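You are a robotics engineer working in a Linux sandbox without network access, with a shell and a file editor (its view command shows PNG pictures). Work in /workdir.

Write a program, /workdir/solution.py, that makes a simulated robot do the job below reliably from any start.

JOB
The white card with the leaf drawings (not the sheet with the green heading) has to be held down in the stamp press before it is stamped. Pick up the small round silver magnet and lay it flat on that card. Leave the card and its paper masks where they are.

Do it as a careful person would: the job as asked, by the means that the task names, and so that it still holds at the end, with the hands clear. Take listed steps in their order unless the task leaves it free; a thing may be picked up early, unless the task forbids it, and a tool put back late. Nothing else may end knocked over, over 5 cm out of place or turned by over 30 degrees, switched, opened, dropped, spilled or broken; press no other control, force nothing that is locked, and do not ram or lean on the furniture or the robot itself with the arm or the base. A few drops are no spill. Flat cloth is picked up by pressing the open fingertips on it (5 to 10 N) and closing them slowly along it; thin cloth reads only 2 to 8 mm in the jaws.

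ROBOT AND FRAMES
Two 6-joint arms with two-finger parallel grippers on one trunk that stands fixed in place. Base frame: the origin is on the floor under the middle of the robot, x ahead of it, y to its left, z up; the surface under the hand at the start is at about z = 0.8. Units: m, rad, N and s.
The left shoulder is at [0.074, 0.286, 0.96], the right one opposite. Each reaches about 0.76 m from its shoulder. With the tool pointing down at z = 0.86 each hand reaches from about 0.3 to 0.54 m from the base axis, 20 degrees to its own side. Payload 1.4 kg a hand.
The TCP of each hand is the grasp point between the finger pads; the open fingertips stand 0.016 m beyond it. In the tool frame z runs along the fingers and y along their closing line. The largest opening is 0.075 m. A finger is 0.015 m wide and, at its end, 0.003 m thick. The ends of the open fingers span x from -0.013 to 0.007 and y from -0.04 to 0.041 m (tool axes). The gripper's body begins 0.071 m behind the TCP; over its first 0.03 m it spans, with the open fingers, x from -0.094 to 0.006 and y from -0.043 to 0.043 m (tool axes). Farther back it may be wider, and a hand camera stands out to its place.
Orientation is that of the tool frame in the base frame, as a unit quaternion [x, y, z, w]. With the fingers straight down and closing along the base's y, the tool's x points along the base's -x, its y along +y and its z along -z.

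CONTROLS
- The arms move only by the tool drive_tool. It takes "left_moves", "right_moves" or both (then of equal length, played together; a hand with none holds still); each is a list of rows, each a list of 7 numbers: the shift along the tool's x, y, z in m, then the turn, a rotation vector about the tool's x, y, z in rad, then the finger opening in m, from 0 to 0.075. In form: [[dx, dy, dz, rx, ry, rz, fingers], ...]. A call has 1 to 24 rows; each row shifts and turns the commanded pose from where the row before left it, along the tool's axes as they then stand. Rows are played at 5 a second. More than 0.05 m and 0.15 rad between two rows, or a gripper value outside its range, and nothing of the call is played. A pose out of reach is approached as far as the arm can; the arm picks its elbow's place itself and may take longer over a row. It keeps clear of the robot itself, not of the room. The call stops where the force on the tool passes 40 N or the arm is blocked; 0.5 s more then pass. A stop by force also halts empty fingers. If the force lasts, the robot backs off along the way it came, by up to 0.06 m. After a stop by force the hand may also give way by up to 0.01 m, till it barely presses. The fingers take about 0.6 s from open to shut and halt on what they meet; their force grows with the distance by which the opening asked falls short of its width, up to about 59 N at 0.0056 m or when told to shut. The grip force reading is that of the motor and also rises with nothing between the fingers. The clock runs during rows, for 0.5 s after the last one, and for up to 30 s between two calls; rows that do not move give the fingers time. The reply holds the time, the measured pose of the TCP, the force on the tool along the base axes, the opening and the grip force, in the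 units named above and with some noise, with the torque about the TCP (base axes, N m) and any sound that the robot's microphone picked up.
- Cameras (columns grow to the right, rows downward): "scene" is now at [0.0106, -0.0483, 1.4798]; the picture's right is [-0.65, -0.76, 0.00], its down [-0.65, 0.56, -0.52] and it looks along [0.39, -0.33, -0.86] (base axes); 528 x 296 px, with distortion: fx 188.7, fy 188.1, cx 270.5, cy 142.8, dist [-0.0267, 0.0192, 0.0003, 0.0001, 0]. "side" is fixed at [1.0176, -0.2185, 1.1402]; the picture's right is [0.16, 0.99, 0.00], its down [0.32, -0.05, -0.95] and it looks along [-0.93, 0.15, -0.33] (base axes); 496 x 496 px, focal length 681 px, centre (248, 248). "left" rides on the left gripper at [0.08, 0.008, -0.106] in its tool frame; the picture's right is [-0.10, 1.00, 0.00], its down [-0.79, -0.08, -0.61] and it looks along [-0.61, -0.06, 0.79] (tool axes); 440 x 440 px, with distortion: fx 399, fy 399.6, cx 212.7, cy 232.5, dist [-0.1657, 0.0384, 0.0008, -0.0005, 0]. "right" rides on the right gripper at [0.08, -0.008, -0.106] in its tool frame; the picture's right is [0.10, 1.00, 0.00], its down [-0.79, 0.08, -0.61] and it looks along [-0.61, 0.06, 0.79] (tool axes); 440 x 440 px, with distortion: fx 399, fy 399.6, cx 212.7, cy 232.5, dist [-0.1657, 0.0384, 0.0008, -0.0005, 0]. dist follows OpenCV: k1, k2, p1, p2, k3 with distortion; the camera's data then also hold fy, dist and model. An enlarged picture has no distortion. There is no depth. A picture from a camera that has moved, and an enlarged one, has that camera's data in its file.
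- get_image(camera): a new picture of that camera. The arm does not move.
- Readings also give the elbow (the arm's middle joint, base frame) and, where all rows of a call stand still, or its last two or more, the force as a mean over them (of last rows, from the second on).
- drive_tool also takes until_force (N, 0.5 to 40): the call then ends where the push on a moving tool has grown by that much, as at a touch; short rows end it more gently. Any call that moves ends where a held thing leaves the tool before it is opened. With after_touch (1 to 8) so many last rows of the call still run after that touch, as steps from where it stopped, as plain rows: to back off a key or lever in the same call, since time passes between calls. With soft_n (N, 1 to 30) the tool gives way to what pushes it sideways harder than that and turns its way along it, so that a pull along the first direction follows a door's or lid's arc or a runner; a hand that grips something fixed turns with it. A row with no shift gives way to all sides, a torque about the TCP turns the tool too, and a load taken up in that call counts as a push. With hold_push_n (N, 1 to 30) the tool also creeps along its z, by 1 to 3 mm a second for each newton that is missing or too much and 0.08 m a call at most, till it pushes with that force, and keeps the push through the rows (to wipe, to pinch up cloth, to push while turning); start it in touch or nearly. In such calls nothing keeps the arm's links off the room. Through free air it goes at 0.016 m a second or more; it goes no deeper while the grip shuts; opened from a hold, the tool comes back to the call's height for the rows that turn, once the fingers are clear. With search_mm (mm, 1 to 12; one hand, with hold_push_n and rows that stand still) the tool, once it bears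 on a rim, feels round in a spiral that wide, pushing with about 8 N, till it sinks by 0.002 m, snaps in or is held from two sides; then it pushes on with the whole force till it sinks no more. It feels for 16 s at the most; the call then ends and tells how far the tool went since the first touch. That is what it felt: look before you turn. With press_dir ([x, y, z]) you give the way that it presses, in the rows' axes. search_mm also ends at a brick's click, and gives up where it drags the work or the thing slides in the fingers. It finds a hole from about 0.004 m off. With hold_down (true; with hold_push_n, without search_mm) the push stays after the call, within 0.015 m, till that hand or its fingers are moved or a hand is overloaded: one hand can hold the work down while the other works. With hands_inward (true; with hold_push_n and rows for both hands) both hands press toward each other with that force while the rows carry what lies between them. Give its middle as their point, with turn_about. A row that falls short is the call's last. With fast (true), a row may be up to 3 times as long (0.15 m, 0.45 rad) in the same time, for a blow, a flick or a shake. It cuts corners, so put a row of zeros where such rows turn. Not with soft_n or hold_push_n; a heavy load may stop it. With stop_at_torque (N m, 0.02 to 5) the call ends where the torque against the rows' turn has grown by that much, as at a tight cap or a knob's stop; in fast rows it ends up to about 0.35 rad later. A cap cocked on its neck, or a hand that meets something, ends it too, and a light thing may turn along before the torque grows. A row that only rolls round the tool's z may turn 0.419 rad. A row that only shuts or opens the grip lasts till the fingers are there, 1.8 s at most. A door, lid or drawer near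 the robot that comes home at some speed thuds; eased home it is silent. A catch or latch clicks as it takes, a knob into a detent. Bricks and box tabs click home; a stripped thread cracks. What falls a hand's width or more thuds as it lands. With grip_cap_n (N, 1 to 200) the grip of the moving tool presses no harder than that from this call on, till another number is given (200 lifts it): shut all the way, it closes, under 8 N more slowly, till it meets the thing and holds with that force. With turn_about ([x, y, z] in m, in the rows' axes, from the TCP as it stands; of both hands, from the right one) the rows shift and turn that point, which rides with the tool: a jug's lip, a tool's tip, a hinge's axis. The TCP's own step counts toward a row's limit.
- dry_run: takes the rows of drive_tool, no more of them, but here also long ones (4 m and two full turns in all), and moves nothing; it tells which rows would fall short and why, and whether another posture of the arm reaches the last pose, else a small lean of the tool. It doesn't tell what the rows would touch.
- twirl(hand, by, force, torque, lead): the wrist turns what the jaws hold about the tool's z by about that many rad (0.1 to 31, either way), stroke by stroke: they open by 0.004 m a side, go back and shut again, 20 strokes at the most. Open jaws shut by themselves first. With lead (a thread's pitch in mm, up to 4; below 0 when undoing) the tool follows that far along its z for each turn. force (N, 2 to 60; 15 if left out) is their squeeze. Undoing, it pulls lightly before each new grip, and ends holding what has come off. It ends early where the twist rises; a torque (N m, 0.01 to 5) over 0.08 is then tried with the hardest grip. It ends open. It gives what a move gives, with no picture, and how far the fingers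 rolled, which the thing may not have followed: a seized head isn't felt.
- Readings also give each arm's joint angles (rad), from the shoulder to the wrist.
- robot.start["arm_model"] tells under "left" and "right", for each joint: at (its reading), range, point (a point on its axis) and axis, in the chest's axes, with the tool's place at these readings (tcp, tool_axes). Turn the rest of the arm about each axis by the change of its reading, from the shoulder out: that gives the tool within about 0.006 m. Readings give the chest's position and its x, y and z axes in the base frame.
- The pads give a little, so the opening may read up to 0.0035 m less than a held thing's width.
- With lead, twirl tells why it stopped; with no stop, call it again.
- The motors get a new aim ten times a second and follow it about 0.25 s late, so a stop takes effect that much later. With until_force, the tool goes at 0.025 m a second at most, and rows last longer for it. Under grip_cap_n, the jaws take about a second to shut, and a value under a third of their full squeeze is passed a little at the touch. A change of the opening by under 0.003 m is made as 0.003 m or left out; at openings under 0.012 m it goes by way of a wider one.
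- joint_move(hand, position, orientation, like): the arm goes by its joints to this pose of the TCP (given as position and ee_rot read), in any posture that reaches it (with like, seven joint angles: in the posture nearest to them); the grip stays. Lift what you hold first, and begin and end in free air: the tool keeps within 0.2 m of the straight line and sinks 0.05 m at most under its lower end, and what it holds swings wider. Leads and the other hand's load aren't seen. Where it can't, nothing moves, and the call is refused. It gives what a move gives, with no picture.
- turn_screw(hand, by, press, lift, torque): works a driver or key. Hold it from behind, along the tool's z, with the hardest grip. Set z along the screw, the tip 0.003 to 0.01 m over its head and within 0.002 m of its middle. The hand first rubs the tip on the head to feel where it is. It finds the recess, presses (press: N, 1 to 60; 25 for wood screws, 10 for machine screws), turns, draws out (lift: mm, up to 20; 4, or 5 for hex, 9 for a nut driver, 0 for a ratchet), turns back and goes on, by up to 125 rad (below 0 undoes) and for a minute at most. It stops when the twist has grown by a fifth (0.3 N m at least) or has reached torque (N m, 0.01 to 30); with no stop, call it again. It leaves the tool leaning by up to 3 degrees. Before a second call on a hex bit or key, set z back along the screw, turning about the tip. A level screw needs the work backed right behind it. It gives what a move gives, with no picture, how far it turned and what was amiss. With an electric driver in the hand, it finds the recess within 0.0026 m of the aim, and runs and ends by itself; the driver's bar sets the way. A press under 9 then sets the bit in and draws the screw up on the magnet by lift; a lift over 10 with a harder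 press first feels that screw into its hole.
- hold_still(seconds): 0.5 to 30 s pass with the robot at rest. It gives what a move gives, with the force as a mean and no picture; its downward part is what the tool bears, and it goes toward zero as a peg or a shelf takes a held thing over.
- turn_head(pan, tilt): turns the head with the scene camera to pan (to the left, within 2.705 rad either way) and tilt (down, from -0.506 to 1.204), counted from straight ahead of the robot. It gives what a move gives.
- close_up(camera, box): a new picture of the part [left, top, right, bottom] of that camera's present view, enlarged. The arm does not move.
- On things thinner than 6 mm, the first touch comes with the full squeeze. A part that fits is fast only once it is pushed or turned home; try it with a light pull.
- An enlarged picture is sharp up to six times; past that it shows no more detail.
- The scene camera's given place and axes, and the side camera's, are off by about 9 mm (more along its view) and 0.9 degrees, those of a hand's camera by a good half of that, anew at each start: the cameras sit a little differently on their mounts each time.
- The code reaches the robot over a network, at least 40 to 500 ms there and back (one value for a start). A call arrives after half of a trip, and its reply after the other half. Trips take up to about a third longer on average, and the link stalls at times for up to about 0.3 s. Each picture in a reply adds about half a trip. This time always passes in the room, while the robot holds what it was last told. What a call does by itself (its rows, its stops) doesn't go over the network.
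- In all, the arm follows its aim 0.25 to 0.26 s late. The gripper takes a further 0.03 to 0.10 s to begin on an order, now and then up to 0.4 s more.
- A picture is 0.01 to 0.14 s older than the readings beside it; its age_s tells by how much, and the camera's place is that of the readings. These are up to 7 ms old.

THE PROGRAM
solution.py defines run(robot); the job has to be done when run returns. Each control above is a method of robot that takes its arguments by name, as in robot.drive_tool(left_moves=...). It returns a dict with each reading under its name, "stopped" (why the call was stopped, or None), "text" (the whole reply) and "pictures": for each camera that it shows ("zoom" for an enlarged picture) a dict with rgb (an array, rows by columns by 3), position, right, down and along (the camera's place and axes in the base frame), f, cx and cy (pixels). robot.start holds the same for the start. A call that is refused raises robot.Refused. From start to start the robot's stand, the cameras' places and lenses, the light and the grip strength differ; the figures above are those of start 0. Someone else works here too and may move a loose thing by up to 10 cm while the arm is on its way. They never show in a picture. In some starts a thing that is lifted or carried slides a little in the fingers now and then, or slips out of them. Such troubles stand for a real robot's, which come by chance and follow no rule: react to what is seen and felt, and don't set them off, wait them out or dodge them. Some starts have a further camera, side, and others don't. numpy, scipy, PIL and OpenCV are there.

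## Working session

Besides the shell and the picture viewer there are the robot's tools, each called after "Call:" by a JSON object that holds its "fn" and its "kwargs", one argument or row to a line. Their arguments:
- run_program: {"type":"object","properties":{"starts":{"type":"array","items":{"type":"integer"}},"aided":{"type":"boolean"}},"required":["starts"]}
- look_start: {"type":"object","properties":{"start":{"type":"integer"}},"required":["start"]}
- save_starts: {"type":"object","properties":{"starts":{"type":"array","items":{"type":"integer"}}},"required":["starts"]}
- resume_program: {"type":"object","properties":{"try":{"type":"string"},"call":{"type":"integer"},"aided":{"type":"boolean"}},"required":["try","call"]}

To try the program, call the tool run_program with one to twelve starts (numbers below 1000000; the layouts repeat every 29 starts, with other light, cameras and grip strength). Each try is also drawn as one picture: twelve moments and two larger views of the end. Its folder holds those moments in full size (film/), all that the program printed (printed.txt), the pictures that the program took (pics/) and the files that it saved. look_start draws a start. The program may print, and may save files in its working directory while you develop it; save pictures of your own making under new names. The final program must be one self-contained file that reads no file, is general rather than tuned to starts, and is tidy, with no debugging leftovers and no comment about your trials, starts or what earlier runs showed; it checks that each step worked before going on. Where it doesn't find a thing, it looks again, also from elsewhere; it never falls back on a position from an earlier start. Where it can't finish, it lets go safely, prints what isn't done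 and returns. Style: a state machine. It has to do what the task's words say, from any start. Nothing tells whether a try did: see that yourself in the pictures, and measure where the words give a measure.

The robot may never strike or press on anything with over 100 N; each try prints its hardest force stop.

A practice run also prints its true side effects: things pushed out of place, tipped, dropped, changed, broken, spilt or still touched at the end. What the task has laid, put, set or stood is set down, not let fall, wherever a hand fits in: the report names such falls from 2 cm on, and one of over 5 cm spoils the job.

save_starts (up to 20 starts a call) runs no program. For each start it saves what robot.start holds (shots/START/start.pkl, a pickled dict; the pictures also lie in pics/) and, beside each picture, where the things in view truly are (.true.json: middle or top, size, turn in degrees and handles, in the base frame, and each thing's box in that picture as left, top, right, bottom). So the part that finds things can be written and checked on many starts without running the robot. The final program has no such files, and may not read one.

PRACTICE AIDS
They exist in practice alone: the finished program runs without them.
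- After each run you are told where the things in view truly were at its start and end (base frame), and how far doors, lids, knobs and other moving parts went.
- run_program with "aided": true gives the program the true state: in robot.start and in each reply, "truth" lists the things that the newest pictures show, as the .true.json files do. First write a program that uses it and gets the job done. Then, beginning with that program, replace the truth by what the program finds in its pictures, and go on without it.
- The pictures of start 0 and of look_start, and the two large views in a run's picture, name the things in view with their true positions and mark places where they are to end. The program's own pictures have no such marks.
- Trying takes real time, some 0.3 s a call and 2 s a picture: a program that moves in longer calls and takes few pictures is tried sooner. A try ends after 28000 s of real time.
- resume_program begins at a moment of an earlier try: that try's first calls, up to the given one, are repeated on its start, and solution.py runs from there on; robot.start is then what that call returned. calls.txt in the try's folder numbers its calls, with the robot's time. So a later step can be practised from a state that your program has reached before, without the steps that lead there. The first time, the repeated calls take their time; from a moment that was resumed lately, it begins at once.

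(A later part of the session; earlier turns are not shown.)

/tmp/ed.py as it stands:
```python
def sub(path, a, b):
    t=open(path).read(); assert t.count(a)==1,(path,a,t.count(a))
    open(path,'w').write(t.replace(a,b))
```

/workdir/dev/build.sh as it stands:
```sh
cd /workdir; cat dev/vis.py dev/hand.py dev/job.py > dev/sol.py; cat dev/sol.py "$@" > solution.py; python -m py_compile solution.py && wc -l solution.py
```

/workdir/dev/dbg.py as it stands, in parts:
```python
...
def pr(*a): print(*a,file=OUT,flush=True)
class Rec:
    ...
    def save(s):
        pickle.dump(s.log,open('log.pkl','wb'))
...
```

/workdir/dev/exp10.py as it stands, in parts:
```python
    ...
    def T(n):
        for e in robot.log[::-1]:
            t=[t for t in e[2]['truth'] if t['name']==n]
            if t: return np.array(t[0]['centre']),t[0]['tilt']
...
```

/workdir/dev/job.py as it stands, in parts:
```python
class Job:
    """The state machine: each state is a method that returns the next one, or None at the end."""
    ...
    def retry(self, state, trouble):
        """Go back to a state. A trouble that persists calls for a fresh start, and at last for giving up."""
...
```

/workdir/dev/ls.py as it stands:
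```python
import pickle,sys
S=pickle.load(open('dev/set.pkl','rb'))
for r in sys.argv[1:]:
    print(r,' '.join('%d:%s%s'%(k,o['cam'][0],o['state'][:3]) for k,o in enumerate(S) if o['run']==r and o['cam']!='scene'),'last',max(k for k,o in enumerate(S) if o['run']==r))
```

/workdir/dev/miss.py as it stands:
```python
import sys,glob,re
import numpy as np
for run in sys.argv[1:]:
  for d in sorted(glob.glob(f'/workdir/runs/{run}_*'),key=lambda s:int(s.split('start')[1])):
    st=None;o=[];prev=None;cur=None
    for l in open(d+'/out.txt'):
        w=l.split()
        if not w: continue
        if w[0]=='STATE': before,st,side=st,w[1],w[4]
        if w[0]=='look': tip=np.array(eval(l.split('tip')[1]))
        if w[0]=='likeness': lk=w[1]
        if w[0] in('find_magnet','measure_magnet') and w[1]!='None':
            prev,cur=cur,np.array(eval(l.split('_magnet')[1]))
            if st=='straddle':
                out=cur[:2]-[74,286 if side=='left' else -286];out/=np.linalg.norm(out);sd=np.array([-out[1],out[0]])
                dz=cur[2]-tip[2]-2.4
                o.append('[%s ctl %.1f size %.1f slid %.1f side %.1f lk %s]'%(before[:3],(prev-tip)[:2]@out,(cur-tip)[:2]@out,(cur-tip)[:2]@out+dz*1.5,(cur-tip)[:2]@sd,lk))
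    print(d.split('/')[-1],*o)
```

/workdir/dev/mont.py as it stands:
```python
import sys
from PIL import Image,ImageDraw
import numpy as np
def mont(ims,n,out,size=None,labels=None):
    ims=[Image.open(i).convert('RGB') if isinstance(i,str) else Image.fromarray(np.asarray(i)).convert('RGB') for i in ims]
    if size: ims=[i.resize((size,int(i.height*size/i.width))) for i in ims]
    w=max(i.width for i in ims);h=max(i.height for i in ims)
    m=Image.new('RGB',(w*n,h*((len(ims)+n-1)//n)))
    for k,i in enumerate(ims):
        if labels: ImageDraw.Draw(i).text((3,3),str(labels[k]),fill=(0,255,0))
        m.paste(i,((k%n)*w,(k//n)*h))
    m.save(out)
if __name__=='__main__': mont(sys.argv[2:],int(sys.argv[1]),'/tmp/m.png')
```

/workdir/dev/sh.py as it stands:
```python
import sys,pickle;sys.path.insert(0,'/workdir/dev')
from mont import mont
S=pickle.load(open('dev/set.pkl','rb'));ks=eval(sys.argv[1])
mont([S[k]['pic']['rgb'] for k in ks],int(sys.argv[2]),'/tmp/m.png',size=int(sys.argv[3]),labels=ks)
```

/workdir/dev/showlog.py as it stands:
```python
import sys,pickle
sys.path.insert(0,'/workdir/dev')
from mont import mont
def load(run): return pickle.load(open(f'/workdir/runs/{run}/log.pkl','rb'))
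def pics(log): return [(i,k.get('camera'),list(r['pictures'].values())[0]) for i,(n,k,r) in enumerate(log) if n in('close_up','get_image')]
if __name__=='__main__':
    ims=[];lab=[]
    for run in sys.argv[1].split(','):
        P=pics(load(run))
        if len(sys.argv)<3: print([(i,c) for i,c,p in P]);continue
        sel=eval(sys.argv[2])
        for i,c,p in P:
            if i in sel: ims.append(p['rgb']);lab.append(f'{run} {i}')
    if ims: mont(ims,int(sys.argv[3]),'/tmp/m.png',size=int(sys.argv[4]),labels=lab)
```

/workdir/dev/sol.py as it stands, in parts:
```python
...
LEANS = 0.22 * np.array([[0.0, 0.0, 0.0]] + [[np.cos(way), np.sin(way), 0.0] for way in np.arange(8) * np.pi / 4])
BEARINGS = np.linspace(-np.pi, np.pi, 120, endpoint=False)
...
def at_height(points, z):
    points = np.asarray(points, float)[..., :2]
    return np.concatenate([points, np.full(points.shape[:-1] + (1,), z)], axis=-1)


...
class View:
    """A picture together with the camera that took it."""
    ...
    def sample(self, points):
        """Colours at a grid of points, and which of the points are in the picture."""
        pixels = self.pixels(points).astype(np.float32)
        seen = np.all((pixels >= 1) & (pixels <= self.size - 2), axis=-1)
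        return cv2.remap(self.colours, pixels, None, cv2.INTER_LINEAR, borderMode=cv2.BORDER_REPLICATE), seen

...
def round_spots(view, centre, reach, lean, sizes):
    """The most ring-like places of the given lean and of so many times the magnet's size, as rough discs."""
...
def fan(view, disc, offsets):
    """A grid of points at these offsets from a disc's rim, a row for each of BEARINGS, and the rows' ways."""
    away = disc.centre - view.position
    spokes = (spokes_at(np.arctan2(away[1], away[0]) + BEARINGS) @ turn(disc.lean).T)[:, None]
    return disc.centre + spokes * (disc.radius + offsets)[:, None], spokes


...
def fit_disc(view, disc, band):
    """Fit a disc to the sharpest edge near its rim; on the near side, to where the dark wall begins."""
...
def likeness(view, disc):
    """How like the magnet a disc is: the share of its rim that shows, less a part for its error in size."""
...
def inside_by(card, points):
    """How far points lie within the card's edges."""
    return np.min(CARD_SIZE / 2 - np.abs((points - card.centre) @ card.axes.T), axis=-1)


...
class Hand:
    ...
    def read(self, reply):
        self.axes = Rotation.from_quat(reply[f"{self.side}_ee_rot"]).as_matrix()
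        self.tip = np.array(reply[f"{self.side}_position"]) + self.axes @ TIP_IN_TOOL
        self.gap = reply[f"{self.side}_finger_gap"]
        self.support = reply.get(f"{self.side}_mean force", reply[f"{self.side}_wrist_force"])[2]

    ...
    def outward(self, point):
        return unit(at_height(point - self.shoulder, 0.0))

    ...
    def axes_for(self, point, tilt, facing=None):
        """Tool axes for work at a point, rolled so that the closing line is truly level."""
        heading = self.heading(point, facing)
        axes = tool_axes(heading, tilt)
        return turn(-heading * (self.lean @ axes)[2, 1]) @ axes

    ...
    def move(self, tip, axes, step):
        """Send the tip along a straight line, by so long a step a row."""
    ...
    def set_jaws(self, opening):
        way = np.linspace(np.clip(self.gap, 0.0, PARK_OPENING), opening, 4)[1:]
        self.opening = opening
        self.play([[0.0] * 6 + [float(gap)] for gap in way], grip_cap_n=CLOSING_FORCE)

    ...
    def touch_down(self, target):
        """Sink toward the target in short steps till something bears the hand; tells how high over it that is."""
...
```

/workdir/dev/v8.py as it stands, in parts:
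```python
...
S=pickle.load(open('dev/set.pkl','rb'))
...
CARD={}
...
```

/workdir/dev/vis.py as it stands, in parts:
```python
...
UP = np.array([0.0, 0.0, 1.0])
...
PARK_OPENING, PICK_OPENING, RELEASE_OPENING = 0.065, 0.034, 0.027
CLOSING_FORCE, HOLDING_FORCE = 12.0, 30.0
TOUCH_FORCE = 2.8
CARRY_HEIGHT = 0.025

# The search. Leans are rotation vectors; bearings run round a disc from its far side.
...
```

```bash
cd /workdir && python dev/miss.py 018 | sed 's/\] /]\n   /g'; python dev/mkset.py; python dev/ls.py 018_start30 018_start35; grep -B9 -A1 '!!' runs/018_start35/out.txt runs/018_start30/out.txt -h | grep -v likeness | cut -c1-170
```

```text
018_start26 [des ctl -0.8 size -0.2 slid 0.4 side 0.2 lk 0.88]
018_start30 [des ctl -0.3 size 0.5 slid 0.6 side 1.3 lk 0.99]
   [des ctl 1.8 size 1.6 slid 2.8 side 3.3 lk 0.86]
   [des ctl -2.2 size -2.0 slid -4.5 side 0.6 lk 0.91]
   [str ctl 1.8 size 1.2 slid -0.8 side 1.5 lk 0.90]
   [des ctl -1.0 size -3.2 slid -3.1 side 6.8 lk 0.85]
   [str ctl -0.8 size -1.0 slid -0.3 side 2.5 lk 0.81]
   [des ctl -2.4 size -3.4 slid -4.8 side 0.7 lk 0.92]
   [str ctl 0.2 size -0.2 slid -1.1 side 2.1 lk 0.94]
   [des ctl -0.5 size -3.7 slid 2.4 side -0.6 lk 0.92]
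   [des ctl -0.4 size 0.5 slid 0.6 side -0.9 lk 0.97]
   [des ctl 1.0 size 2.0 slid 0.8 side -1.1 lk 0.51]
018_start35 [des ctl -0.5 size 0.9 slid 1.9 side -0.7 lk 0.88]
   [des ctl -0.4 size 0.9 slid 2.3 side -0.4 lk 0.92]
   [str ctl -3.3 size -3.4 slid -2.4 side -1.2 lk 0.94]
   [str ctl 1.6 size -1.5 slid -7.5 side 4.5 lk 0.88]
   [str ctl 5.2 size 5.4 slid 3.9 side -6.5 lk 0.67]
   [str ctl -0.2 size 3.7 slid -0.8 side -5.5 lk 0.76]
   [des ctl -1.0 size -3.5 slid -1.1 side 6.6 lk 0.91]
   [str ctl -1.6 size -1.7 slid 0.7 side 2.5 lk 0.89]
   [des ctl -1.1 size -5.0 slid -2.9 side 2.7 lk 0.92]
   [des ctl -0.8 size 1.3 slid -0.7 side 2.4 lk 0.90]
   [des ctl 0.4 size -1.6 slid -0.8 side 0.7 lk 0.87]
   [des ctl -1.7 size -4.4 slid -3.3 side 1.8 lk 0.91]
   [str ctl -3.4 size -3.9 slid -2.1 side 1.3 lk 0.91]
   [des ctl 0.2 size 1.5 slid 2.8 side -0.7 lk 0.89]
   [str ctl -3.2 size -3.2 slid -2.0 side -1.1 lk 0.86]
1771 881
018_start30 1613:lapp 1614:ldes 1615:lstr 1618:lapp 1619:ldes 1620:lstr 1623:lapp 1624:ldes 1625:lstr 1626:lstr 1629:lapp 1630:ldes 1631:lstr 1632:lstr 1636:lapp 1637:ldes 1638:lstr 1639:lstr 1644:lapp 1645:ldes 1646:lstr 1651:lapp 1652:ldes 1653:lstr 1656:lapp 1657:ldes 1658:lstr 1659:lapp 1660:ldes 1661:lstr 1662:lset last 1664
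018_start35 1671:rapp 1672:rdes 1673:rstr 1680:rapp 1681:rdes 1682:rstr 1683:rstr 1686:lapp 1687:ldes 1688:lstr 1689:lstr 1690:lstr 1693:lapp 1694:ldes 1695:lstr 1696:lstr 1702:rapp 1703:rdes 1704:rstr 1705:rapp 1706:rdes 1707:rstr 1708:rapp 1709:rdes 1710:rstr 1716:lapp 1717:ldes 1718:lstr 1724:rapp 1725:rdes 1726:rstr 1727:rapp 1728:rdes 1729:rstr 1730:rapp 1731:rdes 1732:rstr 1738:lapp 1739:ldes 1740:lstr 1746:lapp 1747:ldes 1748:lstr 1754:lapp 1755:ldes 1756:lstr 1757:lstr 1764:rapp 1765:rdes 1766:rstr 1767:rstr 1768:rset last 1770
    swing z -3.0 -> [547.7, -46.9, 805.8] lag 12.1 f 3.5
    touch_down -2.4 gap 34.0
   pic 32 right ([0.55, -0.05, 0.803], 0)
    look tip [547.7, -46.9, 805.8]
    measure_magnet [548.8, -47.1, 808.9]
STATE grasp call 33 right tip [547.7, -46.9, 805.8] aimz 793.6 gap 34.0 tilt 26
    set_jaws gap 17.8 tip [547.9, -45.9, 805.5]
    swing z 37.1 -> [551.6, -44.1, 821.2] lag -9.9 f -1.1
   !! 36 stopped in row 4 (right hand): the held thing left the tool; the commanded pose is now the measured one []
   EXC Halted()
--
    touch_down -1.1 gap 34.4
   pic 410 left ([0.42, -0.052, 0.801], 0)
    look tip [417.2, -57.7, 805.2]
    measure_magnet [419.8, -56.9, 806.3]
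STATE grasp call 411 left tip [417.2, -57.7, 805.2] aimz 793.2 gap 34.4 tilt 30
    set_jaws gap 17.5 tip [418.9, -59.6, 805.2]
    swing z 37.0 -> [420.9, -61.6, 819.9] lag -10.7 f -2.3
    swing z 10.2 -> [423.2, -63.2, 830.0] lag -10.9 f -1.7
   !! 415 stopped in row 6 (left hand): the held thing left the tool; the commanded pose is now the measured one []
    retry RETRY the arm's moves kept being cut short
--
    swing z -3.0 -> [436.7, -47.5, 805.5] lag 11.0 f 4.3
    touch_down -0.5 gap 34.8
   pic 439 left ([0.439, -0.043, 0.801], 0)
    look tip [436.7, -47.5, 805.5]
    measure_magnet [436.0, -45.9, 808.4]
STATE grasp call 440 left tip [436.7, -47.5, 805.5] aimz 794.5 gap 34.8 tilt 30
    set_jaws gap 17.5 tip [438.2, -50.7, 805.5]
   !! 442 stopped in row 10 (left hand): the held thing left the tool; the commanded pose is now the measured one []
   EXC Halted()
--
    swing z -3.0 -> [415.0, 78.2, 805.1] lag 8.0 f 2.7
    swing z -3.0 -> [415.0, 78.1, 805.0] lag 10.9 f 4.9
    touch_down -0.1 gap 35.0
   pic 99 left ([0.418, 0.086, 0.801], 0)
    look tip [415.0, 78.1, 805.0]
    measure_magnet [416.8, 78.8, 806.1]
STATE grasp call 100 left tip [415.0, 78.1, 805.0] aimz 794.1 gap 35.0 tilt 25
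    set_jaws gap 17.5 tip [414.7, 76.5, 804.8]
   !! 102 stopped in row 10 (left hand): the held thing left the tool; the commanded pose is now the measured one []
   EXC Halted()
```

```bash
cd /workdir && cat > dev/lifts.py <<'E'
import sys,glob,re
sys.path.insert(0,'/workdir/dev')
import numpy as np
from showlog import load
from scipy.spatial.transform import Rotation
np.set_printoptions(precision=1,suppress=True,linewidth=200)
for run in sys.argv[1:]:
  for d in sorted(glob.glob(f'/workdir/runs/{run}_*')):
    L=open(d+'/out.txt').read().split('\n');log=load(d.split('/')[-1]);st=None
    for n,l in enumerate(L):
        w=l.split()
        if not w: continue
        if w[0]=='look': tip=np.array(eval(l.split('tip')[1]))
        if w[0]=='likeness': lean=l.split('lean')[1].split('at')[0]
        if w[0] in('find_magnet','measure_magnet') and w[1]!='None': cur=np.array(eval(l.split('_magnet')[1]))
        if l.startswith('STATE grasp'):
            i=int(w[3]);s=w[4];ax=Rotation.from_quat(log[i][2][s+'_ee_rot']).as_matrix();h=-ax[:2,0]/np.linalg.norm(ax[:2,0]);sd=np.array([-h[1],h[0]])
            tilt=np.degrees(np.arccos(-ax[2,2]));cot=np.tan(np.radians(tilt+32))
            tip2=np.array(eval(L[n+1].split('tip')[1])) if 'set_jaws' in L[n+1] else tip*np.nan
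            rest=[]
            for x in L[n+1:]:
                if 'STATE clear' in x or 'STATE approach' in x or 'NOTE' in x: break
                rest.append(x)
            out='LEFT@%d'%(int([x for x in rest if '!!' in x][0].split()[1])-i) if any('held thing' in x for x in rest) else 'nohold' if any('did not hold' in x for x in rest) else ''
            def M(k):
                t=[t for t in log[k][2].get('truth',[]) if t['name']=='round magnet'];return np.array(t[0]['centre'])*1000 if t else np.full(3,np.nan)
            print(d[-11:],s[0],'tilt %2.0f'%tilt,'z %.0f'%M(i-1)[2],'size %4.1f slid %4.1f side %4.1f'%((cur-tip)[:2]@h,(cur-tip)[:2]@h+cot*(cur[2]-tip[2]-2.4),(cur-tip)[:2]@sd),'tipshift %4.1f %4.1f'%((tip2-tip)[:2]@h,(tip2-tip)[:2]@sd),'mag %4.1f'%((M(i+1)-M(i-1))[:2]@h),'gaps',np.array([log[k][2].get(s+'_finger_gap',np.nan)*1000 for k in range(i,i+4)]),out)
E
python dev/lifts.py 013 016 017 018
```

```text
013_start21 l tilt 27 z 803 size  0.1 slid -0.6 side  2.0 tipshift  0.9 -0.1 mag  0.5 gaps [17.8 17.4 17.4 17.4] 
013_start24 l tilt 26 z 803 size  1.9 slid  1.7 side -0.6 tipshift  2.0  0.7 mag  4.5 gaps [17.9 17.5  0.   0. ] LEFT@2
013_start24 l tilt 27 z 803 size  0.5 slid  0.3 side -1.7 tipshift  3.9  0.9 mag  3.2 gaps [17.5 17.5 17.5 17.5] LEFT@4
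013_start24 l tilt 25 z 803 size  1.2 slid  0.8 side -0.3 tipshift  2.5  0.9 mag  1.7 gaps [17.5 17.5 17.5 17.5] 
013_start25 l tilt 27 z 803 size  0.8 slid  0.2 side -0.7 tipshift  0.8 -0.4 mag  0.9 gaps [17.7 17.3 17.3 17.3] 
013_start26 l tilt 26 z 803 size -1.5 slid -1.7 side  1.5 tipshift  0.9  2.3 mag  2.7 gaps [17.8 17.3 17.3 17.3] 
013_start28 l tilt 28 z 803 size -0.2 slid -0.2 side -0.0 tipshift  1.9  0.2 mag  1.8 gaps [17.5 17.3 17.3 17.3] 
013_start30 l tilt 24 z 803 size  1.1 slid  0.9 side  1.3 tipshift  0.2  0.3 mag  0.4 gaps [17.8 17.3 17.3 17.3] 
013_start34 l tilt 27 z 803 size  1.8 slid  2.0 side -1.1 tipshift  3.1 -0.4 mag  2.7 gaps [17.7 17.4 17.4 17.4] 
013_start35 r tilt 27 z 803 size -2.1 slid -1.1 side -1.4 tipshift  3.1  2.3 mag  3.2 gaps [17.5 17.3 17.3 17.3] 
016_start22 l tilt 27 z 803 size -0.9 slid -1.2 side -1.1 tipshift  0.3 -1.8 mag  0.5 gaps [17.8 17.3 17.3 17.3] 
016_start29 r tilt 26 z 803 size -0.6 slid -0.3 side  0.3 tipshift  2.0 -1.1 mag  1.3 gaps [17.7 17.3 17.3 17.3] 
016_start29 r tilt 25 z 810 size -1.3 slid -1.5 side  0.2 tipshift  1.3 -3.8 mag  0.1 gaps [17.5 17.3 17.3 17.3] 
016_start29 r tilt 25 z 801 size -5.9 slid -3.3 side  0.5 tipshift  0.1 -0.2 mag  0.4 gaps [17.5 17.3 17.3 17.3] 
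016_start30 l tilt 25 z 803 size  0.1 slid  0.1 side  1.0 tipshift  0.4 -0.0 mag -0.9 gaps [17.8 17.3 17.3 17.3] 
016_start30 l tilt 25 z 801 size -6.2 slid -2.1 side  1.5 tipshift  2.0 -0.3 mag  0.9 gaps [17.6 17.4 17.4 17.4] 
016_start30 r tilt 27 z 812 size -0.8 slid  1.5 side  0.2 tipshift  1.6 -2.0 mag  2.1 gaps [ 0.  0.  0. 34.] nohold
016_start30 r tilt 27 z 813 size -0.1 slid  4.3 side -2.1 tipshift  1.8  1.4 mag -0.7 gaps [ 0.  0.  0. 34.] nohold
016_start30 r tilt 27 z 812 size -0.9 slid  1.8 side  0.7 tipshift  0.7  0.9 mag  2.1 gaps [0. 0. 0. 0.] nohold
016_start30 r tilt 27 z 813 size  0.6 slid  5.2 side -0.6 tipshift  0.9  1.5 mag  3.6 gaps [ 0.  0.  0. 34.] nohold
016_start30 r tilt 28 z 813 size -0.3 slid  2.6 side -0.6 tipshift  0.8  1.2 mag  8.5 gaps [ 0.  0.  0. 34.] nohold
016_start30 r tilt 36 z 813 size  0.5 slid 10.7 side  0.7 tipshift  3.1  1.8 mag 19.0 gaps [12.6 12.4 12.4 12.4] LEFT@6
016_start30 l tilt 27 z 803 size -0.2 slid -2.2 side  0.7 tipshift  1.2  0.9 mag  1.0 gaps [17.8 17.2 17.2 17.2] 
017_start22 l tilt 27 z 803 size  0.6 slid  0.2 side -1.3 tipshift  0.8 -1.4 mag  1.3 gaps [17.5 17.3 17.3 17.3] 
017_start22 r tilt 25 z 810 size  1.2 slid  1.6 side -2.4 tipshift  1.3 -5.1 mag  1.1 gaps [17.8 17.3 17.3 17.3] 
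017_start22 r tilt 25 z 811 size -0.7 slid  5.7 side -1.9 tipshift  1.6 -3.7 mag  0.0 gaps [17.8 17.3 17.3 17.3] 
017_start22 l tilt 25 z 801 size -2.0 slid -3.2 side -0.1 tipshift  2.0  0.7 mag  2.0 gaps [17.5 17.3 17.3 17.3] 
017_start22 l tilt 24 z 801 size -1.4 slid  0.9 side  1.9 tipshift  0.3 -0.5 mag  1.0 gaps [17.5 17.3 17.3 17.3] 
017_start22 l tilt 24 z 801 size -1.4 slid  0.1 side  1.0 tipshift  1.0  1.2 mag  1.0 gaps [17.5 17.3 17.3 17.3] 
017_start22 l tilt 24 z 801 size  2.1 slid  1.0 side -0.9 tipshift  1.4  0.6 mag  1.0 gaps [17.5 17.3 17.3 17.3] 
017_start22 l tilt 25 z 801 size -2.9 slid -2.8 side  1.7 tipshift  0.3  0.5 mag  1.0 gaps [17.5 17.3 17.3 17.3] 
017_start22 l tilt 24 z 803 size -0.7 slid -1.2 side -1.4 tipshift  0.2  2.1 mag  0.5 gaps [17.5 17.3 17.3 17.3] 
017_start29 r tilt 26 z 803 size  0.1 slid  0.7 side  0.6 tipshift  2.9 -1.1 mag  0.4 gaps [17.7 17.3 17.3 17.3] 
017_start29 r tilt 25 z 810 size  0.0 slid  0.5 side -0.5 tipshift  1.1 -4.9 mag  0.1 gaps [17.7 17.3 17.3 17.3] 
017_start29 l tilt 30 z 812 size  0.2 slid  5.4 side  0.8 tipshift -0.3  0.6 mag  6.0 gaps [ 0.  0.  0. 34.] nohold
017_start29 l tilt 32 z 812 size  0.8 slid  2.6 side  1.8 tipshift  2.2  0.7 mag  2.0 gaps [17.6 17.2 17.2 17.2] 
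017_start30 l tilt 25 z 803 size  1.2 slid  1.7 side  1.8 tipshift  1.6  0.4 mag  0.8 gaps [17.8 17.3 17.3 17.3] 
017_start30 r tilt 25 z 811 size  0.1 slid  3.0 side -1.5 tipshift  1.3 -3.1 mag  1.0 gaps [17.8 17.4 17.4 17.3] 
018_start26 l tilt 26 z 803 size -0.2 slid  0.4 side  0.2 tipshift  1.8  0.7 mag  0.5 gaps [17.5 17.3 17.3 17.3] 
018_start30 l tilt 24 z 803 size  0.5 slid  0.6 side  1.3 tipshift  0.4 -0.0 mag  0.4 gaps [17.8 17.3 17.3 17.3] 
018_start30 l tilt 25 z 801 size -1.9 slid -0.7 side  3.1 tipshift  0.9  4.3 mag  1.0 gaps [17.6 17.3 17.3 17.3] 
018_start30 l tilt 24 z 801 size  1.2 slid -0.8 side  1.5 tipshift  0.6 -1.5 mag  0.4 gaps [17.5 17.3  0.   0. ] LEFT@2
018_start30 l tilt 25 z 801 size -2.7 slid -1.9 side  0.4 tipshift  1.0  3.5 mag  0.0 gaps [17.6 17.3 17.3 17.3] 
018_start30 l tilt 25 z 801 size -0.2 slid -1.1 side  2.1 tipshift  0.7  0.2 mag  0.1 gaps [17.6 17.3 17.3 17.3] 
018_start30 l tilt 25 z 802 size -3.7 slid  2.5 side -0.6 tipshift  1.8  1.0 mag  1.4 gaps [17.6 17.3 17.3 17.3] 
018_start30 l tilt 25 z 803 size  0.5 slid  0.6 side -0.9 tipshift  1.6  0.7 mag  0.1 gaps [17.6 17.3 17.3 17.3] 
018_start30 l tilt 25 z 801 size  2.0 slid  0.8 side  1.1 tipshift  0.3  1.6 mag  1.0 gaps [17.8 17.3 17.3 17.3] 
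018_start35 r tilt 26 z 803 size  0.9 slid  2.0 side -0.7 tipshift  0.6  0.8 mag  2.3 gaps [17.8 17.2 17.2  0. ] LEFT@3
018_start35 r tilt 26 z 803 size -3.4 slid -2.3 side -1.2 tipshift  1.4  1.2 mag  1.4 gaps [17.6 17.3 17.3 17.3] 
018_start35 l tilt 31 z 801 size  6.4 slid  0.5 side -1.5 tipshift  0.7 -0.7 mag  1.0 gaps [17.4 17.2 17.2 17.2] 
018_start35 l tilt 31 z 801 size -3.0 slid  0.1 side  0.6 tipshift  1.3  2.0 mag -0.0 gaps [17.5 17.2 17.2 17.2] 
018_start35 l tilt 30 z 801 size -5.0 slid -2.4 side  2.7 tipshift  0.6  0.2 mag  0.8 gaps [17.5 17.3 17.3 17.3] 
018_start35 l tilt 29 z 801 size  1.2 slid -1.1 side  2.4 tipshift  2.5 -0.1 mag  2.1 gaps [17.5 17.2 17.2 17.2] LEFT@4
018_start35 l tilt 30 z 801 size -1.6 slid -0.7 side  0.7 tipshift  3.3 -1.3 mag  2.7 gaps [17.5 17.3  0.   0. ] LEFT@2
018_start35 l tilt 30 z 801 size -3.9 slid -1.7 side  1.3 tipshift  1.9 -0.6 mag  2.8 gaps [17.4 17.2 17.2 17.2] 
018_start35 r tilt 27 z 803 size -3.2 slid -1.9 side -1.1 tipshift  0.8  0.9 mag  0.1 gaps [17.5 17.3 17.3 17.3] 
```

```bash
cd /workdir && python dev/v12.py "[1704,1726,1658,1661,1740,1748,1626,1673]"
```

```text
1704 fit 0.97 rough 0.58 (False, False) r 9.1 [ 1.2 -5. ] [416.9 -63.4 804.9] in -61
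1704 fit 0.91 rough 0.88 (False, False) r 8.8 [ -0.  -12.6] [417.3 -62.8 805.1] in -61
1726 fit 0.94 rough 0.76 (False, False) r 9.1 [ 2.1 -4.7] [418.6 -47.9 805.2] in -76
1726 fit 0.92 rough 0.89 (False, False) r 9.7 [0. 0.] [418.3 -47.8 805.3] in -76
1658 fit 0.77 rough 0.68 (np.True_, False) r 8.8 [-5.   3.5] [417.3  66.2 806.3] in -32
1658 fit 0.76 rough 0.74 (np.True_, False) r 9.7 [0. 0.] [416.8  67.5 806.9] in -33
1661 fit 0.66 rough 0.52 (np.True_, np.True_) r 8.8 [-5.2  3.7] [417.1  66.2 807. ] in -32
1661 fit 0.64 rough 0.62 (np.True_, np.True_) r 8.8 [-8.9  8.9] [417.5  66.3 806.8] in -32
1740 fit 0.97 rough 0.93 (np.True_, np.True_) r 8.7 [-0.2  1.7] [419.4 -56.6 807.6] in -67
1740 fit 0.97 rough 0.93 (np.True_, np.True_) r 7.9 [0. 0.] [419.4 -56.9 807.6] in -67
1748 fit 0.94 rough 0.52 (False, False) r 8.7 [-0.3  1.4] [438.2 -48.  807.7] in -76
1748 fit 0.90 rough 0.82 (np.True_, np.True_) r 8.8 [-12.6   0. ] [436.8 -46.  807.6] in -78
1626 fit 0.96 rough 0.68 (np.True_, np.True_) r 8.7 [-0.2  0.8] [416.2  79.1 807.6] in -45
1626 fit 0.90 rough 0.86 (np.True_, np.True_) r 8.8 [-8.9 -8.9] [415.1  80.3 807.1] in -46
1673 fit 0.93 rough 0.47 (np.True_, np.True_) r 8.6 [-2.4 -3.5] [549.2 -47.2 808.5] in -77
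1673 fit 0.89 rough 0.97 (np.True_, np.True_) r 8.8 [0. 0.] [549.2 -46.8 808.2] in -77
```

View /tmp/m.png

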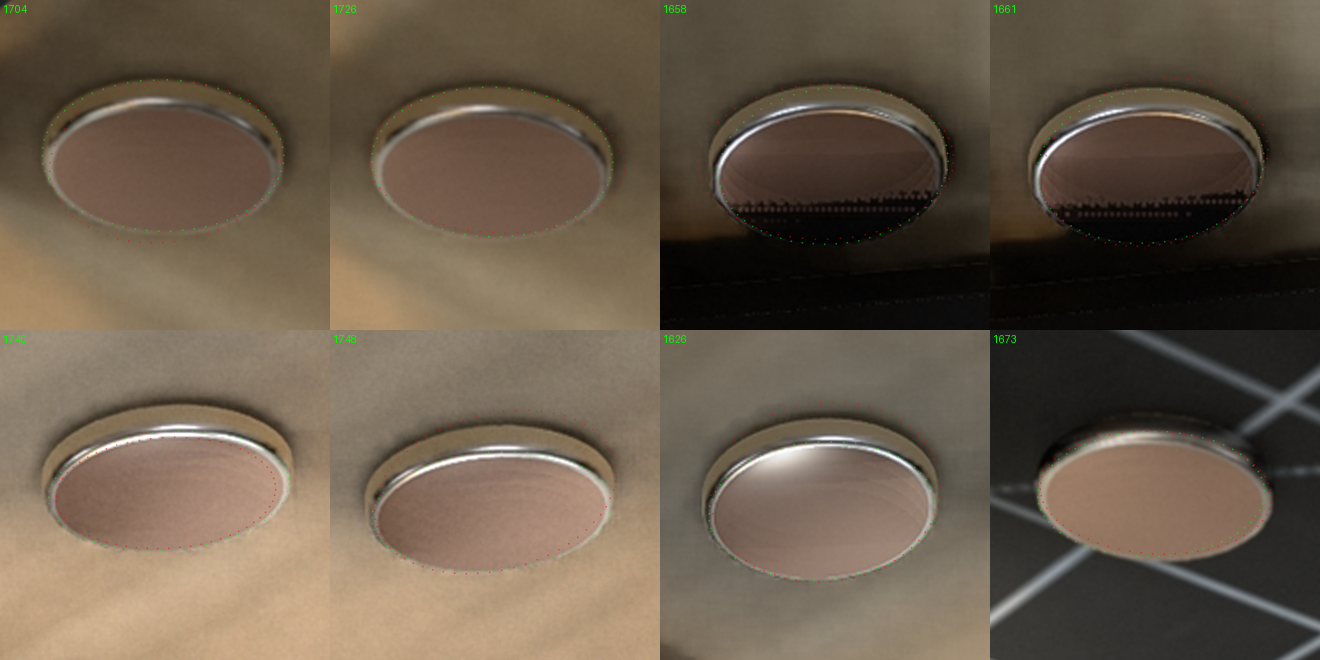

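```bash
cd /workdir && cat > dev/v14.py <<'E'
from v8 import *
def stats(v,d):
    offsets = np.linspace(-0.006, 0.006, 37)
    colours = v.sample(fan(v, d, offsets)[0])[0]
    face, ground = offsets < -0.0015, offsets > 0.0035
    diff=colours - np.median(colours[:, ground], axis=(0, 1));u=np.linalg.norm(diff,axis=2)
    chroma=diff-diff.mean(axis=2,keepdims=True)
    wall = colours.mean(axis=2)[np.abs(BEARINGS) > 2.1][:, np.abs(offsets) < 0.003] + 1.0
    return [np.median(u[:,face]),np.percentile(u[:,ground],95),np.linalg.norm(np.median(diff[:,face],axis=(0,1))),np.linalg.norm(np.median(chroma[:,face],axis=(0,1))),np.median(wall.min(1)/wall.max(1))]
def j3(k):
    o=S[k];v=View(o['pic'])
    if o['cam']=='scene' or o['run'] not in CARD or o['run']<'008' or o['gap']<.02: return []
    if k<950 and k%2: return []
    card=CARD[o['run']]
    z=o['tip'][2]-{'approach':.04,'inspect':.026,'descend':.010,'straddle':-.0024}.get(o['state'],0);c=at_height(o['tip'],z);reach=.08 if o['wide'] else .03
    res=[]
    for li in (0,1+k%8):
        for n,r in enumerate(round_spots(v,c,reach,LEANS[li],np.linspace(.8,1.2,5))[:25]):
            d=fit_disc(v,fit_disc(v,r,.002),.0015);l=likeness(v,d)
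            if l>.4: res.append([k,li,n,l,inside_by(card,d.centre),*stats(v,d),*stats(v,r),*d.centre[:2]])
    if not res: return []
    res=np.array(res);b=res[res[:,3].argmax()]
    true=(np.linalg.norm(res[:,-2:]-b[-2:],axis=1)<.012)&(b[3]>.6)
    return np.column_stack([true,res[:,:-2]]).tolist()
if __name__=='__main__':
    R=np.array(sum(Pool(2).map(j3,range(len(S)),8),[]),float);np.save('/tmp/R3.npy',R)
E
time OMP_NUM_THREADS=1 timeout 570 python dev/v14.py; cat > /tmp/b.py <<'E'
import numpy as np
np.set_printoptions(precision=2,suppress=True,linewidth=200)
R=np.load('/tmp/R3.npy');T=R[R[:,0]>0][:,1:];F=R[R[:,0]==0][:,1:]
T0=np.array([T[(T[:,0]==k)&(T[:,1]==0)][0] for k in np.unique(T[T[:,1]==0][:,0])])
print('k lean rank lk inside | own p95 med chroma wall | rough')
print(len(T0),'rank',np.bincount(T0[:,2].astype(int)));print(T0[np.argsort(np.minimum(T0[:,5],T0[:,10]))][:10]);print(len(F),np.percentile(F[:,5],[25,50,75,90]));print(F[np.argsort(-F[:,3])][:16])
E
python /tmp/b.py
```

```text
k lean rank lk inside | own p95 med chroma wall | rough
493 rank [450  21   7   2   6   1   2   0   1   0   0   0   1   1   0   0   0   1]
[[1729.      0.      0.      0.97   -0.08   12.53   73.34   11.7     7.03    0.39   14.28   71.98   13.26    6.65    0.38]
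 [1707.      0.      0.      0.9    -0.06   14.28   70.07   14.41    7.42    0.4    17.01   68.23   16.12    7.1     0.34]
 [1726.      0.      0.      0.92   -0.08   14.34   75.37   13.91    7.58    0.42   15.49   72.69   14.37    7.25    0.4 ]
 [1732.      0.      0.      0.9    -0.08   14.48   75.75   13.99    7.43    0.44   15.22   75.92   14.25    7.1     0.42]
 [1710.      0.      0.      0.92   -0.06   14.86   73.92   14.82    7.76    0.39   18.47   74.99   17.48    7.47    0.36]
 [1704.      0.      0.      0.91   -0.06   15.8    73.91   15.79    7.45    0.36   17.6    69.11   16.4     7.19    0.36]
 [1248.      0.      1.      0.62   -0.02   17.21  110.68   15.69    8.5     0.03   21.26  109.83   20.02    9.3     0.04]
 [1661.      0.      0.      0.57   -0.03   18.59  106.83   11.05    6.58    0.28   17.55  106.16   12.31    6.94    0.29]
 [1159.      0.      3.      0.67   -0.04   23.15   90.69   23.12    5.93    0.44   17.61   86.62   17.46    5.62    0.43]
 [1381.      0.      0.      0.51   -0.03   17.9   105.51    9.81    7.16    0.27   19.33  100.59   10.89    7.11    0.23]]
1052 [ 5.64  8.84 18.5  50.23]
[[ 898.      3.      0.      0.78   -0.09  113.06  172.05  113.17   29.05    0.13  114.51  165.22  114.26   28.98    0.17]
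 [  70.      7.      2.      0.71    0.03   49.35  326.17   49.26    8.82    0.67   49.62  325.66   49.66    8.87    0.67]
 [  70.      0.      1.      0.68    0.03   49.03  326.17   49.03    8.85    0.67   49.68  296.11   49.6     8.98    0.66]
 [1416.      1.      0.      0.66    0.03  198.56  248.81  198.63    9.81    0.38  201.19  219.54  200.71    9.58    0.61]
 [ 122.      0.     13.      0.62    0.02  216.17  299.85  216.09    9.11    0.67   49.66  299.14   49.57    7.02    0.68]
 [ 236.      5.      1.      0.61   -0.05    3.84  141.08    0.41    0.34    0.28    3.39  151.94    0.89    0.13    0.29]
 [ 660.      5.      1.      0.61   -0.05    3.86  138.26    0.44    0.07    0.28    3.44  150.14    0.86    0.12    0.29]
 [ 716.      5.      8.      0.6    -0.1     8.05  136.88    6.89    0.82    0.29   10.43  144.3     9.2     1.17    0.34]
 [1175.      0.      0.      0.6    -0.04   63.14  126.95   63.1    10.45    0.57   58.57  124.19   58.63   10.16    0.71]
 [1189.      0.      2.      0.6    -0.04   24.31   88.22   24.14    5.6     0.81   17.65   85.68   17.54    5.65    0.81]
 [1177.      0.      0.      0.6    -0.04   34.23   96.64   34.31    6.28    0.78   31.     95.36   30.98    5.75    0.59]
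 [1368.      1.      1.      0.6    -0.03  118.17  126.    116.75   13.28    0.96  115.34  121.82  113.27   11.87    0.96]
 [1279.      0.     17.      0.59   -0.04   84.93  178.29   82.8    20.3     0.19   96.17  174.61   94.15   23.4     0.19]
 [1252.      0.      0.      0.59   -0.04   36.42  104.35   36.     13.41    0.04   47.72  104.32   47.48   16.5     0.03]
 [1363.      4.      0.      0.59   -0.02  133.76  143.4   133.65   12.17    0.9   133.2   143.38  133.09   11.65    0.91]
 [1268.      0.     16.      0.59   -0.03   72.    163.66   70.16   17.45    0.16   74.2   160.64   72.83   17.74    0.17]]
real	2m42.894s
user	5m15.439s
sys	0m1.322s
```

```bash
cd /workdir && ls runs | tail -3 && cat /tmp/ed.py && grep -n 'percentile(unlike' dev/vis.py && cat dev/job.py
```

```text
018_start26
018_start30
018_start35
def sub(path, a, b):
    t=open(path).read(); assert t.count(a)==1,(path,a,t.count(a))
    open(path,'w').write(t.replace(a,b))
228:    if np.median(unlike_ground[:, face]) < min(20, 0.4 * np.percentile(unlike_ground[:, ground], 95)):


class Job:
    """The state machine: each state is a method that returns the next one, or None at the end."""

    def __init__(self, robot):
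        self.robot, self.head = robot, Camera(robot, "scene")
        self.hands = [Hand(robot, "left"), Hand(robot, "right")]
        self.hand = self.hands[0]
        self.card = self.card_view = self.spot = self.magnet = self.facing = self.tilt = None
        self.on_press = False  # whether the magnet has fallen on the press, where it may lie aslant
        self.matched = False  # whether card and spot have been shifted to agree with the hand's camera
        self.ground = TABLE_Z
        self.stance = 0
        self.troubles = Counter()
        self.report = None

    def retry(self, state, trouble):
        """Go back to a state. A trouble that persists calls for a fresh start, and at last for giving up."""
        self.troubles[trouble] += 1
        if self.troubles[trouble] > PATIENCE:
            self.report = f"Not done: the magnet was not seen to lie on the leaf card; {trouble}."
            return self.give_up
        if self.troubles[trouble] % 3 == 0:
            self.hand.setbacks += 1
            return self.clear_view
        return state

    def look_again(self, trouble):
        """Start afresh with head and hands in another stance."""
        self.stance = (self.stance + 1) % len(STANCES)
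        return self.retry(self.clear_view, trouble)

    def sight_magnet(self, view, reach):
        """Take the magnet's place from a hand's picture; False if it isn't there."""
        magnet = measure_magnet(view, self.card, self.magnet, reach)
        if magnet is not None:
            self.magnet = magnet
            self.note_ground(magnet[2] - MAGNET_HEIGHT)
        return magnet is not None

    def note_ground(self, z):
        """Keep the table's height as the working arm reads it, given the height of what the magnet lies on."""
        self.ground = z - (CARD_Z - TABLE_Z if self.on_press else 0.0)

    def clear_view(self):
        """Take the hands out of the way and turn the head to the table."""
        pan, spread = STANCES[self.stance]
        for hand in self.hands:
            hand.park(self.ground, spread)
        self.robot.turn_head(pan=pan, tilt=0.95)
        return self.seek_card

    def seek_card(self):
        """Find the card in the press, and a bare spot on it."""
        view = self.head.close_up(UP, 0.64)
        card = find_card(view, view.slide(view.position + view.axes[:, 2], CARD_Z), 0.45)
        if card is None:
            return self.look_again("the card was not found")
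        self.card_view = view = self.head.close_up((card.centre - view.position) @ view.axes, 0.22)
        self.card = find_card(view, card.centre, 0.13) or card
        self.spot = find_spot(view, self.card, self.card.centre)
        if self.spot is None:
            return self.look_again("no bare spot was found on the card")
        return self.carry if self.hand.holds() else self.seek_magnet

    def seek_magnet(self):
        """Search the card and then the table within reach, tile by tile."""
        tiles = [np.array([x, y, TABLE_Z + MAGNET_HEIGHT]) for x in (0.38, 0.58) for y in (-0.28, 0.0, 0.28)]
        tiles.sort(key=lambda tile: np.linalg.norm(tile - self.card.centre))
        view = self.card_view
        magnet = find_magnet(view, self.card, self.card.centre + MAGNET_HEIGHT * UP, 0.1)
        while magnet is None and tiles:
            tile = tiles.pop(0)
            view = self.head.close_up((tile - view.position) @ view.axes, 0.22)
            magnet = find_magnet(view, self.card, tile, 0.19)
        if magnet is None:
            return self.look_again("the magnet was not found")
        inset = inside_by(self.card, view.slide(magnet, CARD_Z + MAGNET_HEIGHT))
        if inset > (0.005 if any(hand.setbacks for hand in self.hands) else MAGNET_FACE_RADIUS):
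            self.report = "Done: the magnet lies flat on the leaf card."
            return None
        self.magnet, self.on_press, self.matched = magnet, inset > -PRESS_BORDER, False
        return self.choose_hand

    def choose_hand(self):
        """Of the hands that reach, take the one with fewer setbacks, else the better placed one."""
        def rank(hand):
            turned_away = self.facing is not None and self.facing @ hand.outward(self.magnet) < 0
            distance = max(np.linalg.norm(point - hand.shoulder) for point in (self.magnet, self.spot))
            return self.tilt_needed(hand) == np.inf, hand.setbacks + 1.5 * turned_away, distance

        self.facing = edge_facing(self.card, self.magnet)
        self.hand = min(self.hands, key=rank)
        self.tilt = min(self.tilt_needed(self.hand), TILT_RANGE[1])
        if self.hand.tip_in_camera is None and not self.hand.calibrate():
            return self.look_again("the fingertips were not seen")
        return self.approach

    def tilt_needed(self, hand):
        """One tilt for picking up and setting down, so that the magnet stays level."""
        return max(hand.tilt_for(self.magnet, self.facing), hand.tilt_for(self.spot))

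    def approach(self):
        """Hover by the magnet and find it with the hand's camera."""
        hand, expected = self.hand, self.magnet
        hand.rise_to(self.ground + CARRY_HEIGHT)
        hand.opening = PICK_OPENING
        over = at_height(self.magnet - 0.02 * hand.heading(self.magnet, self.facing), self.ground + 0.05)
        hand.move(over, hand.axes_for(over, self.tilt, self.facing), 0.03)
        if not self.sight_magnet(hand.look(wide=True), 0.08):
            return self.retry(self.clear_view, "the hand's camera did not find the magnet")
        shift = at_height(self.magnet - expected, 0.0)
        if np.linalg.norm(shift) > 0.05:
            return self.retry(self.clear_view, "the magnet kept moving")
        if not self.matched:
            self.card, self.spot, self.matched = Card(self.card.centre + shift, self.card.axes), self.spot + shift, True
        self.tilt = self.tilt_needed(hand)
        if self.tilt == np.inf:
            hand.setbacks += 1
            return self.retry(self.clear_view, "the magnet or the card is out of reach")
        return self.descend

    def descend(self):
        """Come close over the magnet and measure its place again."""
        hand = self.hand
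        hand.move(self.magnet + 0.008 * UP, hand.axes_for(self.magnet, self.tilt, self.facing), 0.005)
        if not self.sight_magnet(hand.look(wide=False), 0.03):
            return self.retry(self.approach, "the magnet was lost from sight")
        return self.straddle

    def straddle(self):
        """Stand the open fingertips on either side of the magnet."""
        hand = self.hand
        heading = hand.heading(self.magnet, self.facing)
        hand.rise_to(self.magnet[2] + 0.010)
        too_high = hand.touch_down(self.magnet + 0.001 * heading - MAGNET_HEIGHT * UP)
        if too_high > 0.006 and self.facing is not None:
            self.magnet = self.magnet - 0.004 * self.facing
            return self.retry(self.straddle, "the fingers kept landing on the press's frame")
        view = hand.look(wide=False)
        if abs(too_high) > 0.006 or not self.sight_magnet(view, 0.025):
            return self.retry(self.approach, "the fingertips did not get down to the magnet")
        if not self.on_press:
            self.magnet = view.slide(self.magnet, hand.tip[2] + MAGNET_HEIGHT)
        miss = at_height(self.magnet - hand.tip, 0.0)
        if not -0.003 < miss @ heading < 0.0022 or np.linalg.norm(miss) > 0.0045:
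            return self.retry(self.straddle, "the fingertips kept missing the magnet")
        self.note_ground(hand.tip[2])
        return self.grasp

    def grasp(self):
        """Close gently, tighten the grip and lift."""
        hand = self.hand
        hand.set_jaws(0.0)
        if hand.holds():
            hand.play([], grip_cap_n=HOLDING_FORCE)
            hand.rise_to(self.ground + CARRY_HEIGHT)
        return self.carry if hand.holds() else self.retry(self.approach, "the grip did not hold")

    def carry(self):
        """Bring the magnet over the card, level and low."""
        hand = self.hand
        hand.rise_to(self.ground + CARRY_HEIGHT)
        for point in route(self.card, hand.tip, self.spot):
            hand.move(at_height(point, hand.aim[2]), hand.axes_for(point, self.tilt), 0.01)
            if not hand.holds():
                return self.retry(self.clear_view, "the magnet kept slipping out")
        return self.set_down

    def set_down(self):
        """Find the bare spot with the hand's camera and lower the magnet till the card bears it."""
        hand = self.hand
        z = self.ground + CARD_Z - TABLE_Z
        card = Card(at_height(self.card.centre, z), self.card.axes)
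        spot = find_spot(hand.look(wide=True), card, at_height(self.spot, z))
        if spot is None:
            return self.retry(self.clear_view, "the hand's camera found no bare spot on the card")
        hand.move(spot + 0.012 * UP, hand.axes_for(spot, self.tilt), 0.005)
        too_high = hand.touch_down(spot)
        if not hand.holds():
            return self.retry(self.clear_view, "the magnet kept slipping out")
        self.ground += too_high
        return self.release if abs(too_high) < 0.007 else self.retry(self.carry, "the card was not felt where seen")

    def release(self):
        """Let go; the head camera then checks the result with the hands clear."""
        self.hand.set_jaws(RELEASE_OPENING)
        return self.retry(self.clear_view, "it did not stay where it was laid")

    def give_up(self):
        """Set down what is held and stand aside."""
        hand = self.hand
        with suppress(Halted, self.robot.Refused):
            if hand.holds():
                hand.touch_down(hand.landing(self.ground))
                hand.set_jaws(RELEASE_OPENING)
        with suppress(Halted, self.robot.Refused):
            hand.park(self.ground, STANCES[0][1])
        return None


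def run(robot):
    job = Job(robot)
    state = job.clear_view
    while state is not None:
        try:
            state = state()
        except (Halted, robot.Refused):
            state = job.retry(job.clear_view, "the arm's moves kept being cut short")
    print(job.report)
```

```bash
cd /workdir && python dev/sh.py "[898,70,1416]" 3 380
```

```text
(no output)
```

View /tmp/m.png

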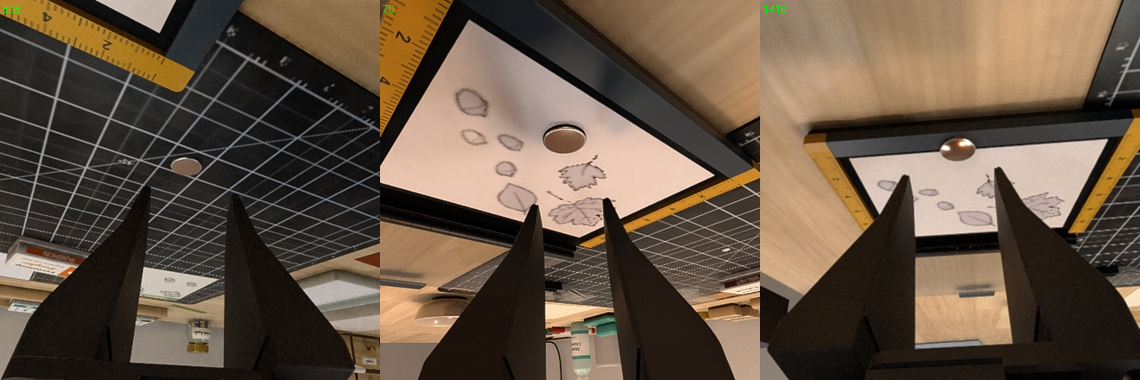

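```bash
cd /workdir && python - <<'E'
import sys;sys.path.insert(0,'/tmp')
from ed import sub
v='dev/vis.py';j='dev/job.py'
sub(v,'min(20, 0.4 * np.percentile','min(20, 0.1 * np.percentile')
sub(v,'TOUCH_FORCE = 2.8\n','TOUCH_FORCE = 2.8\nTOUCH_GIVE = 0.0015  # how far the soft arm lets the tip fall short once the table bears it\n')
sub(j,'''            return self.retry(self.approach, "the magnet was lost from sight")
''','''            return self.retry(self.approach, "the magnet was lost from sight")
        if self.facing is None:
            self.magnet = self.magnet + TOUCH_GIVE * hand.outward(self.magnet)
''')
sub(j,'-0.003 < miss @ heading < 0.0022','-0.003 < miss @ heading < 0.0013')
sub(j,'self.retry(self.approach, "the grip did not hold")','self.retry(self.clear_view, "the grip did not hold")')
E
cat > dev/exp11.py <<'E'
# repeated cycles on the mat before the real delivery
CALL_LIMIT=900
_carry=Job.carry;_left=[(0.02,0.03),(-0.01,0.05),(0.04,-0.02),(0.0,0.01)];_home=None
def carry(job):
    global _home
    hand=job.hand
    if _home is None: _home=job.magnet
    if not _left: return _carry(job)
    p=at_height(_home+at_height(_left.pop(0),0),hand.aim[2])
    for q in (p+[-.03,.05,0],p): hand.move(q,hand.axes_for(q,job.tilt),.01)
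    p=at_height(p,job.ground)
    hand.move(p+.012*UP,hand.axes_for(p,job.tilt),.005);hand.touch_down(p);hand.set_jaws(RELEASE_OPENING)
    pr('NOTE cycle');job.troubles.clear()
    return job.clear_view
Job.carry=carry
E
bash dev/build.sh dev/dbg.py dev/exp11.py
```

```text
813 solution.py
```

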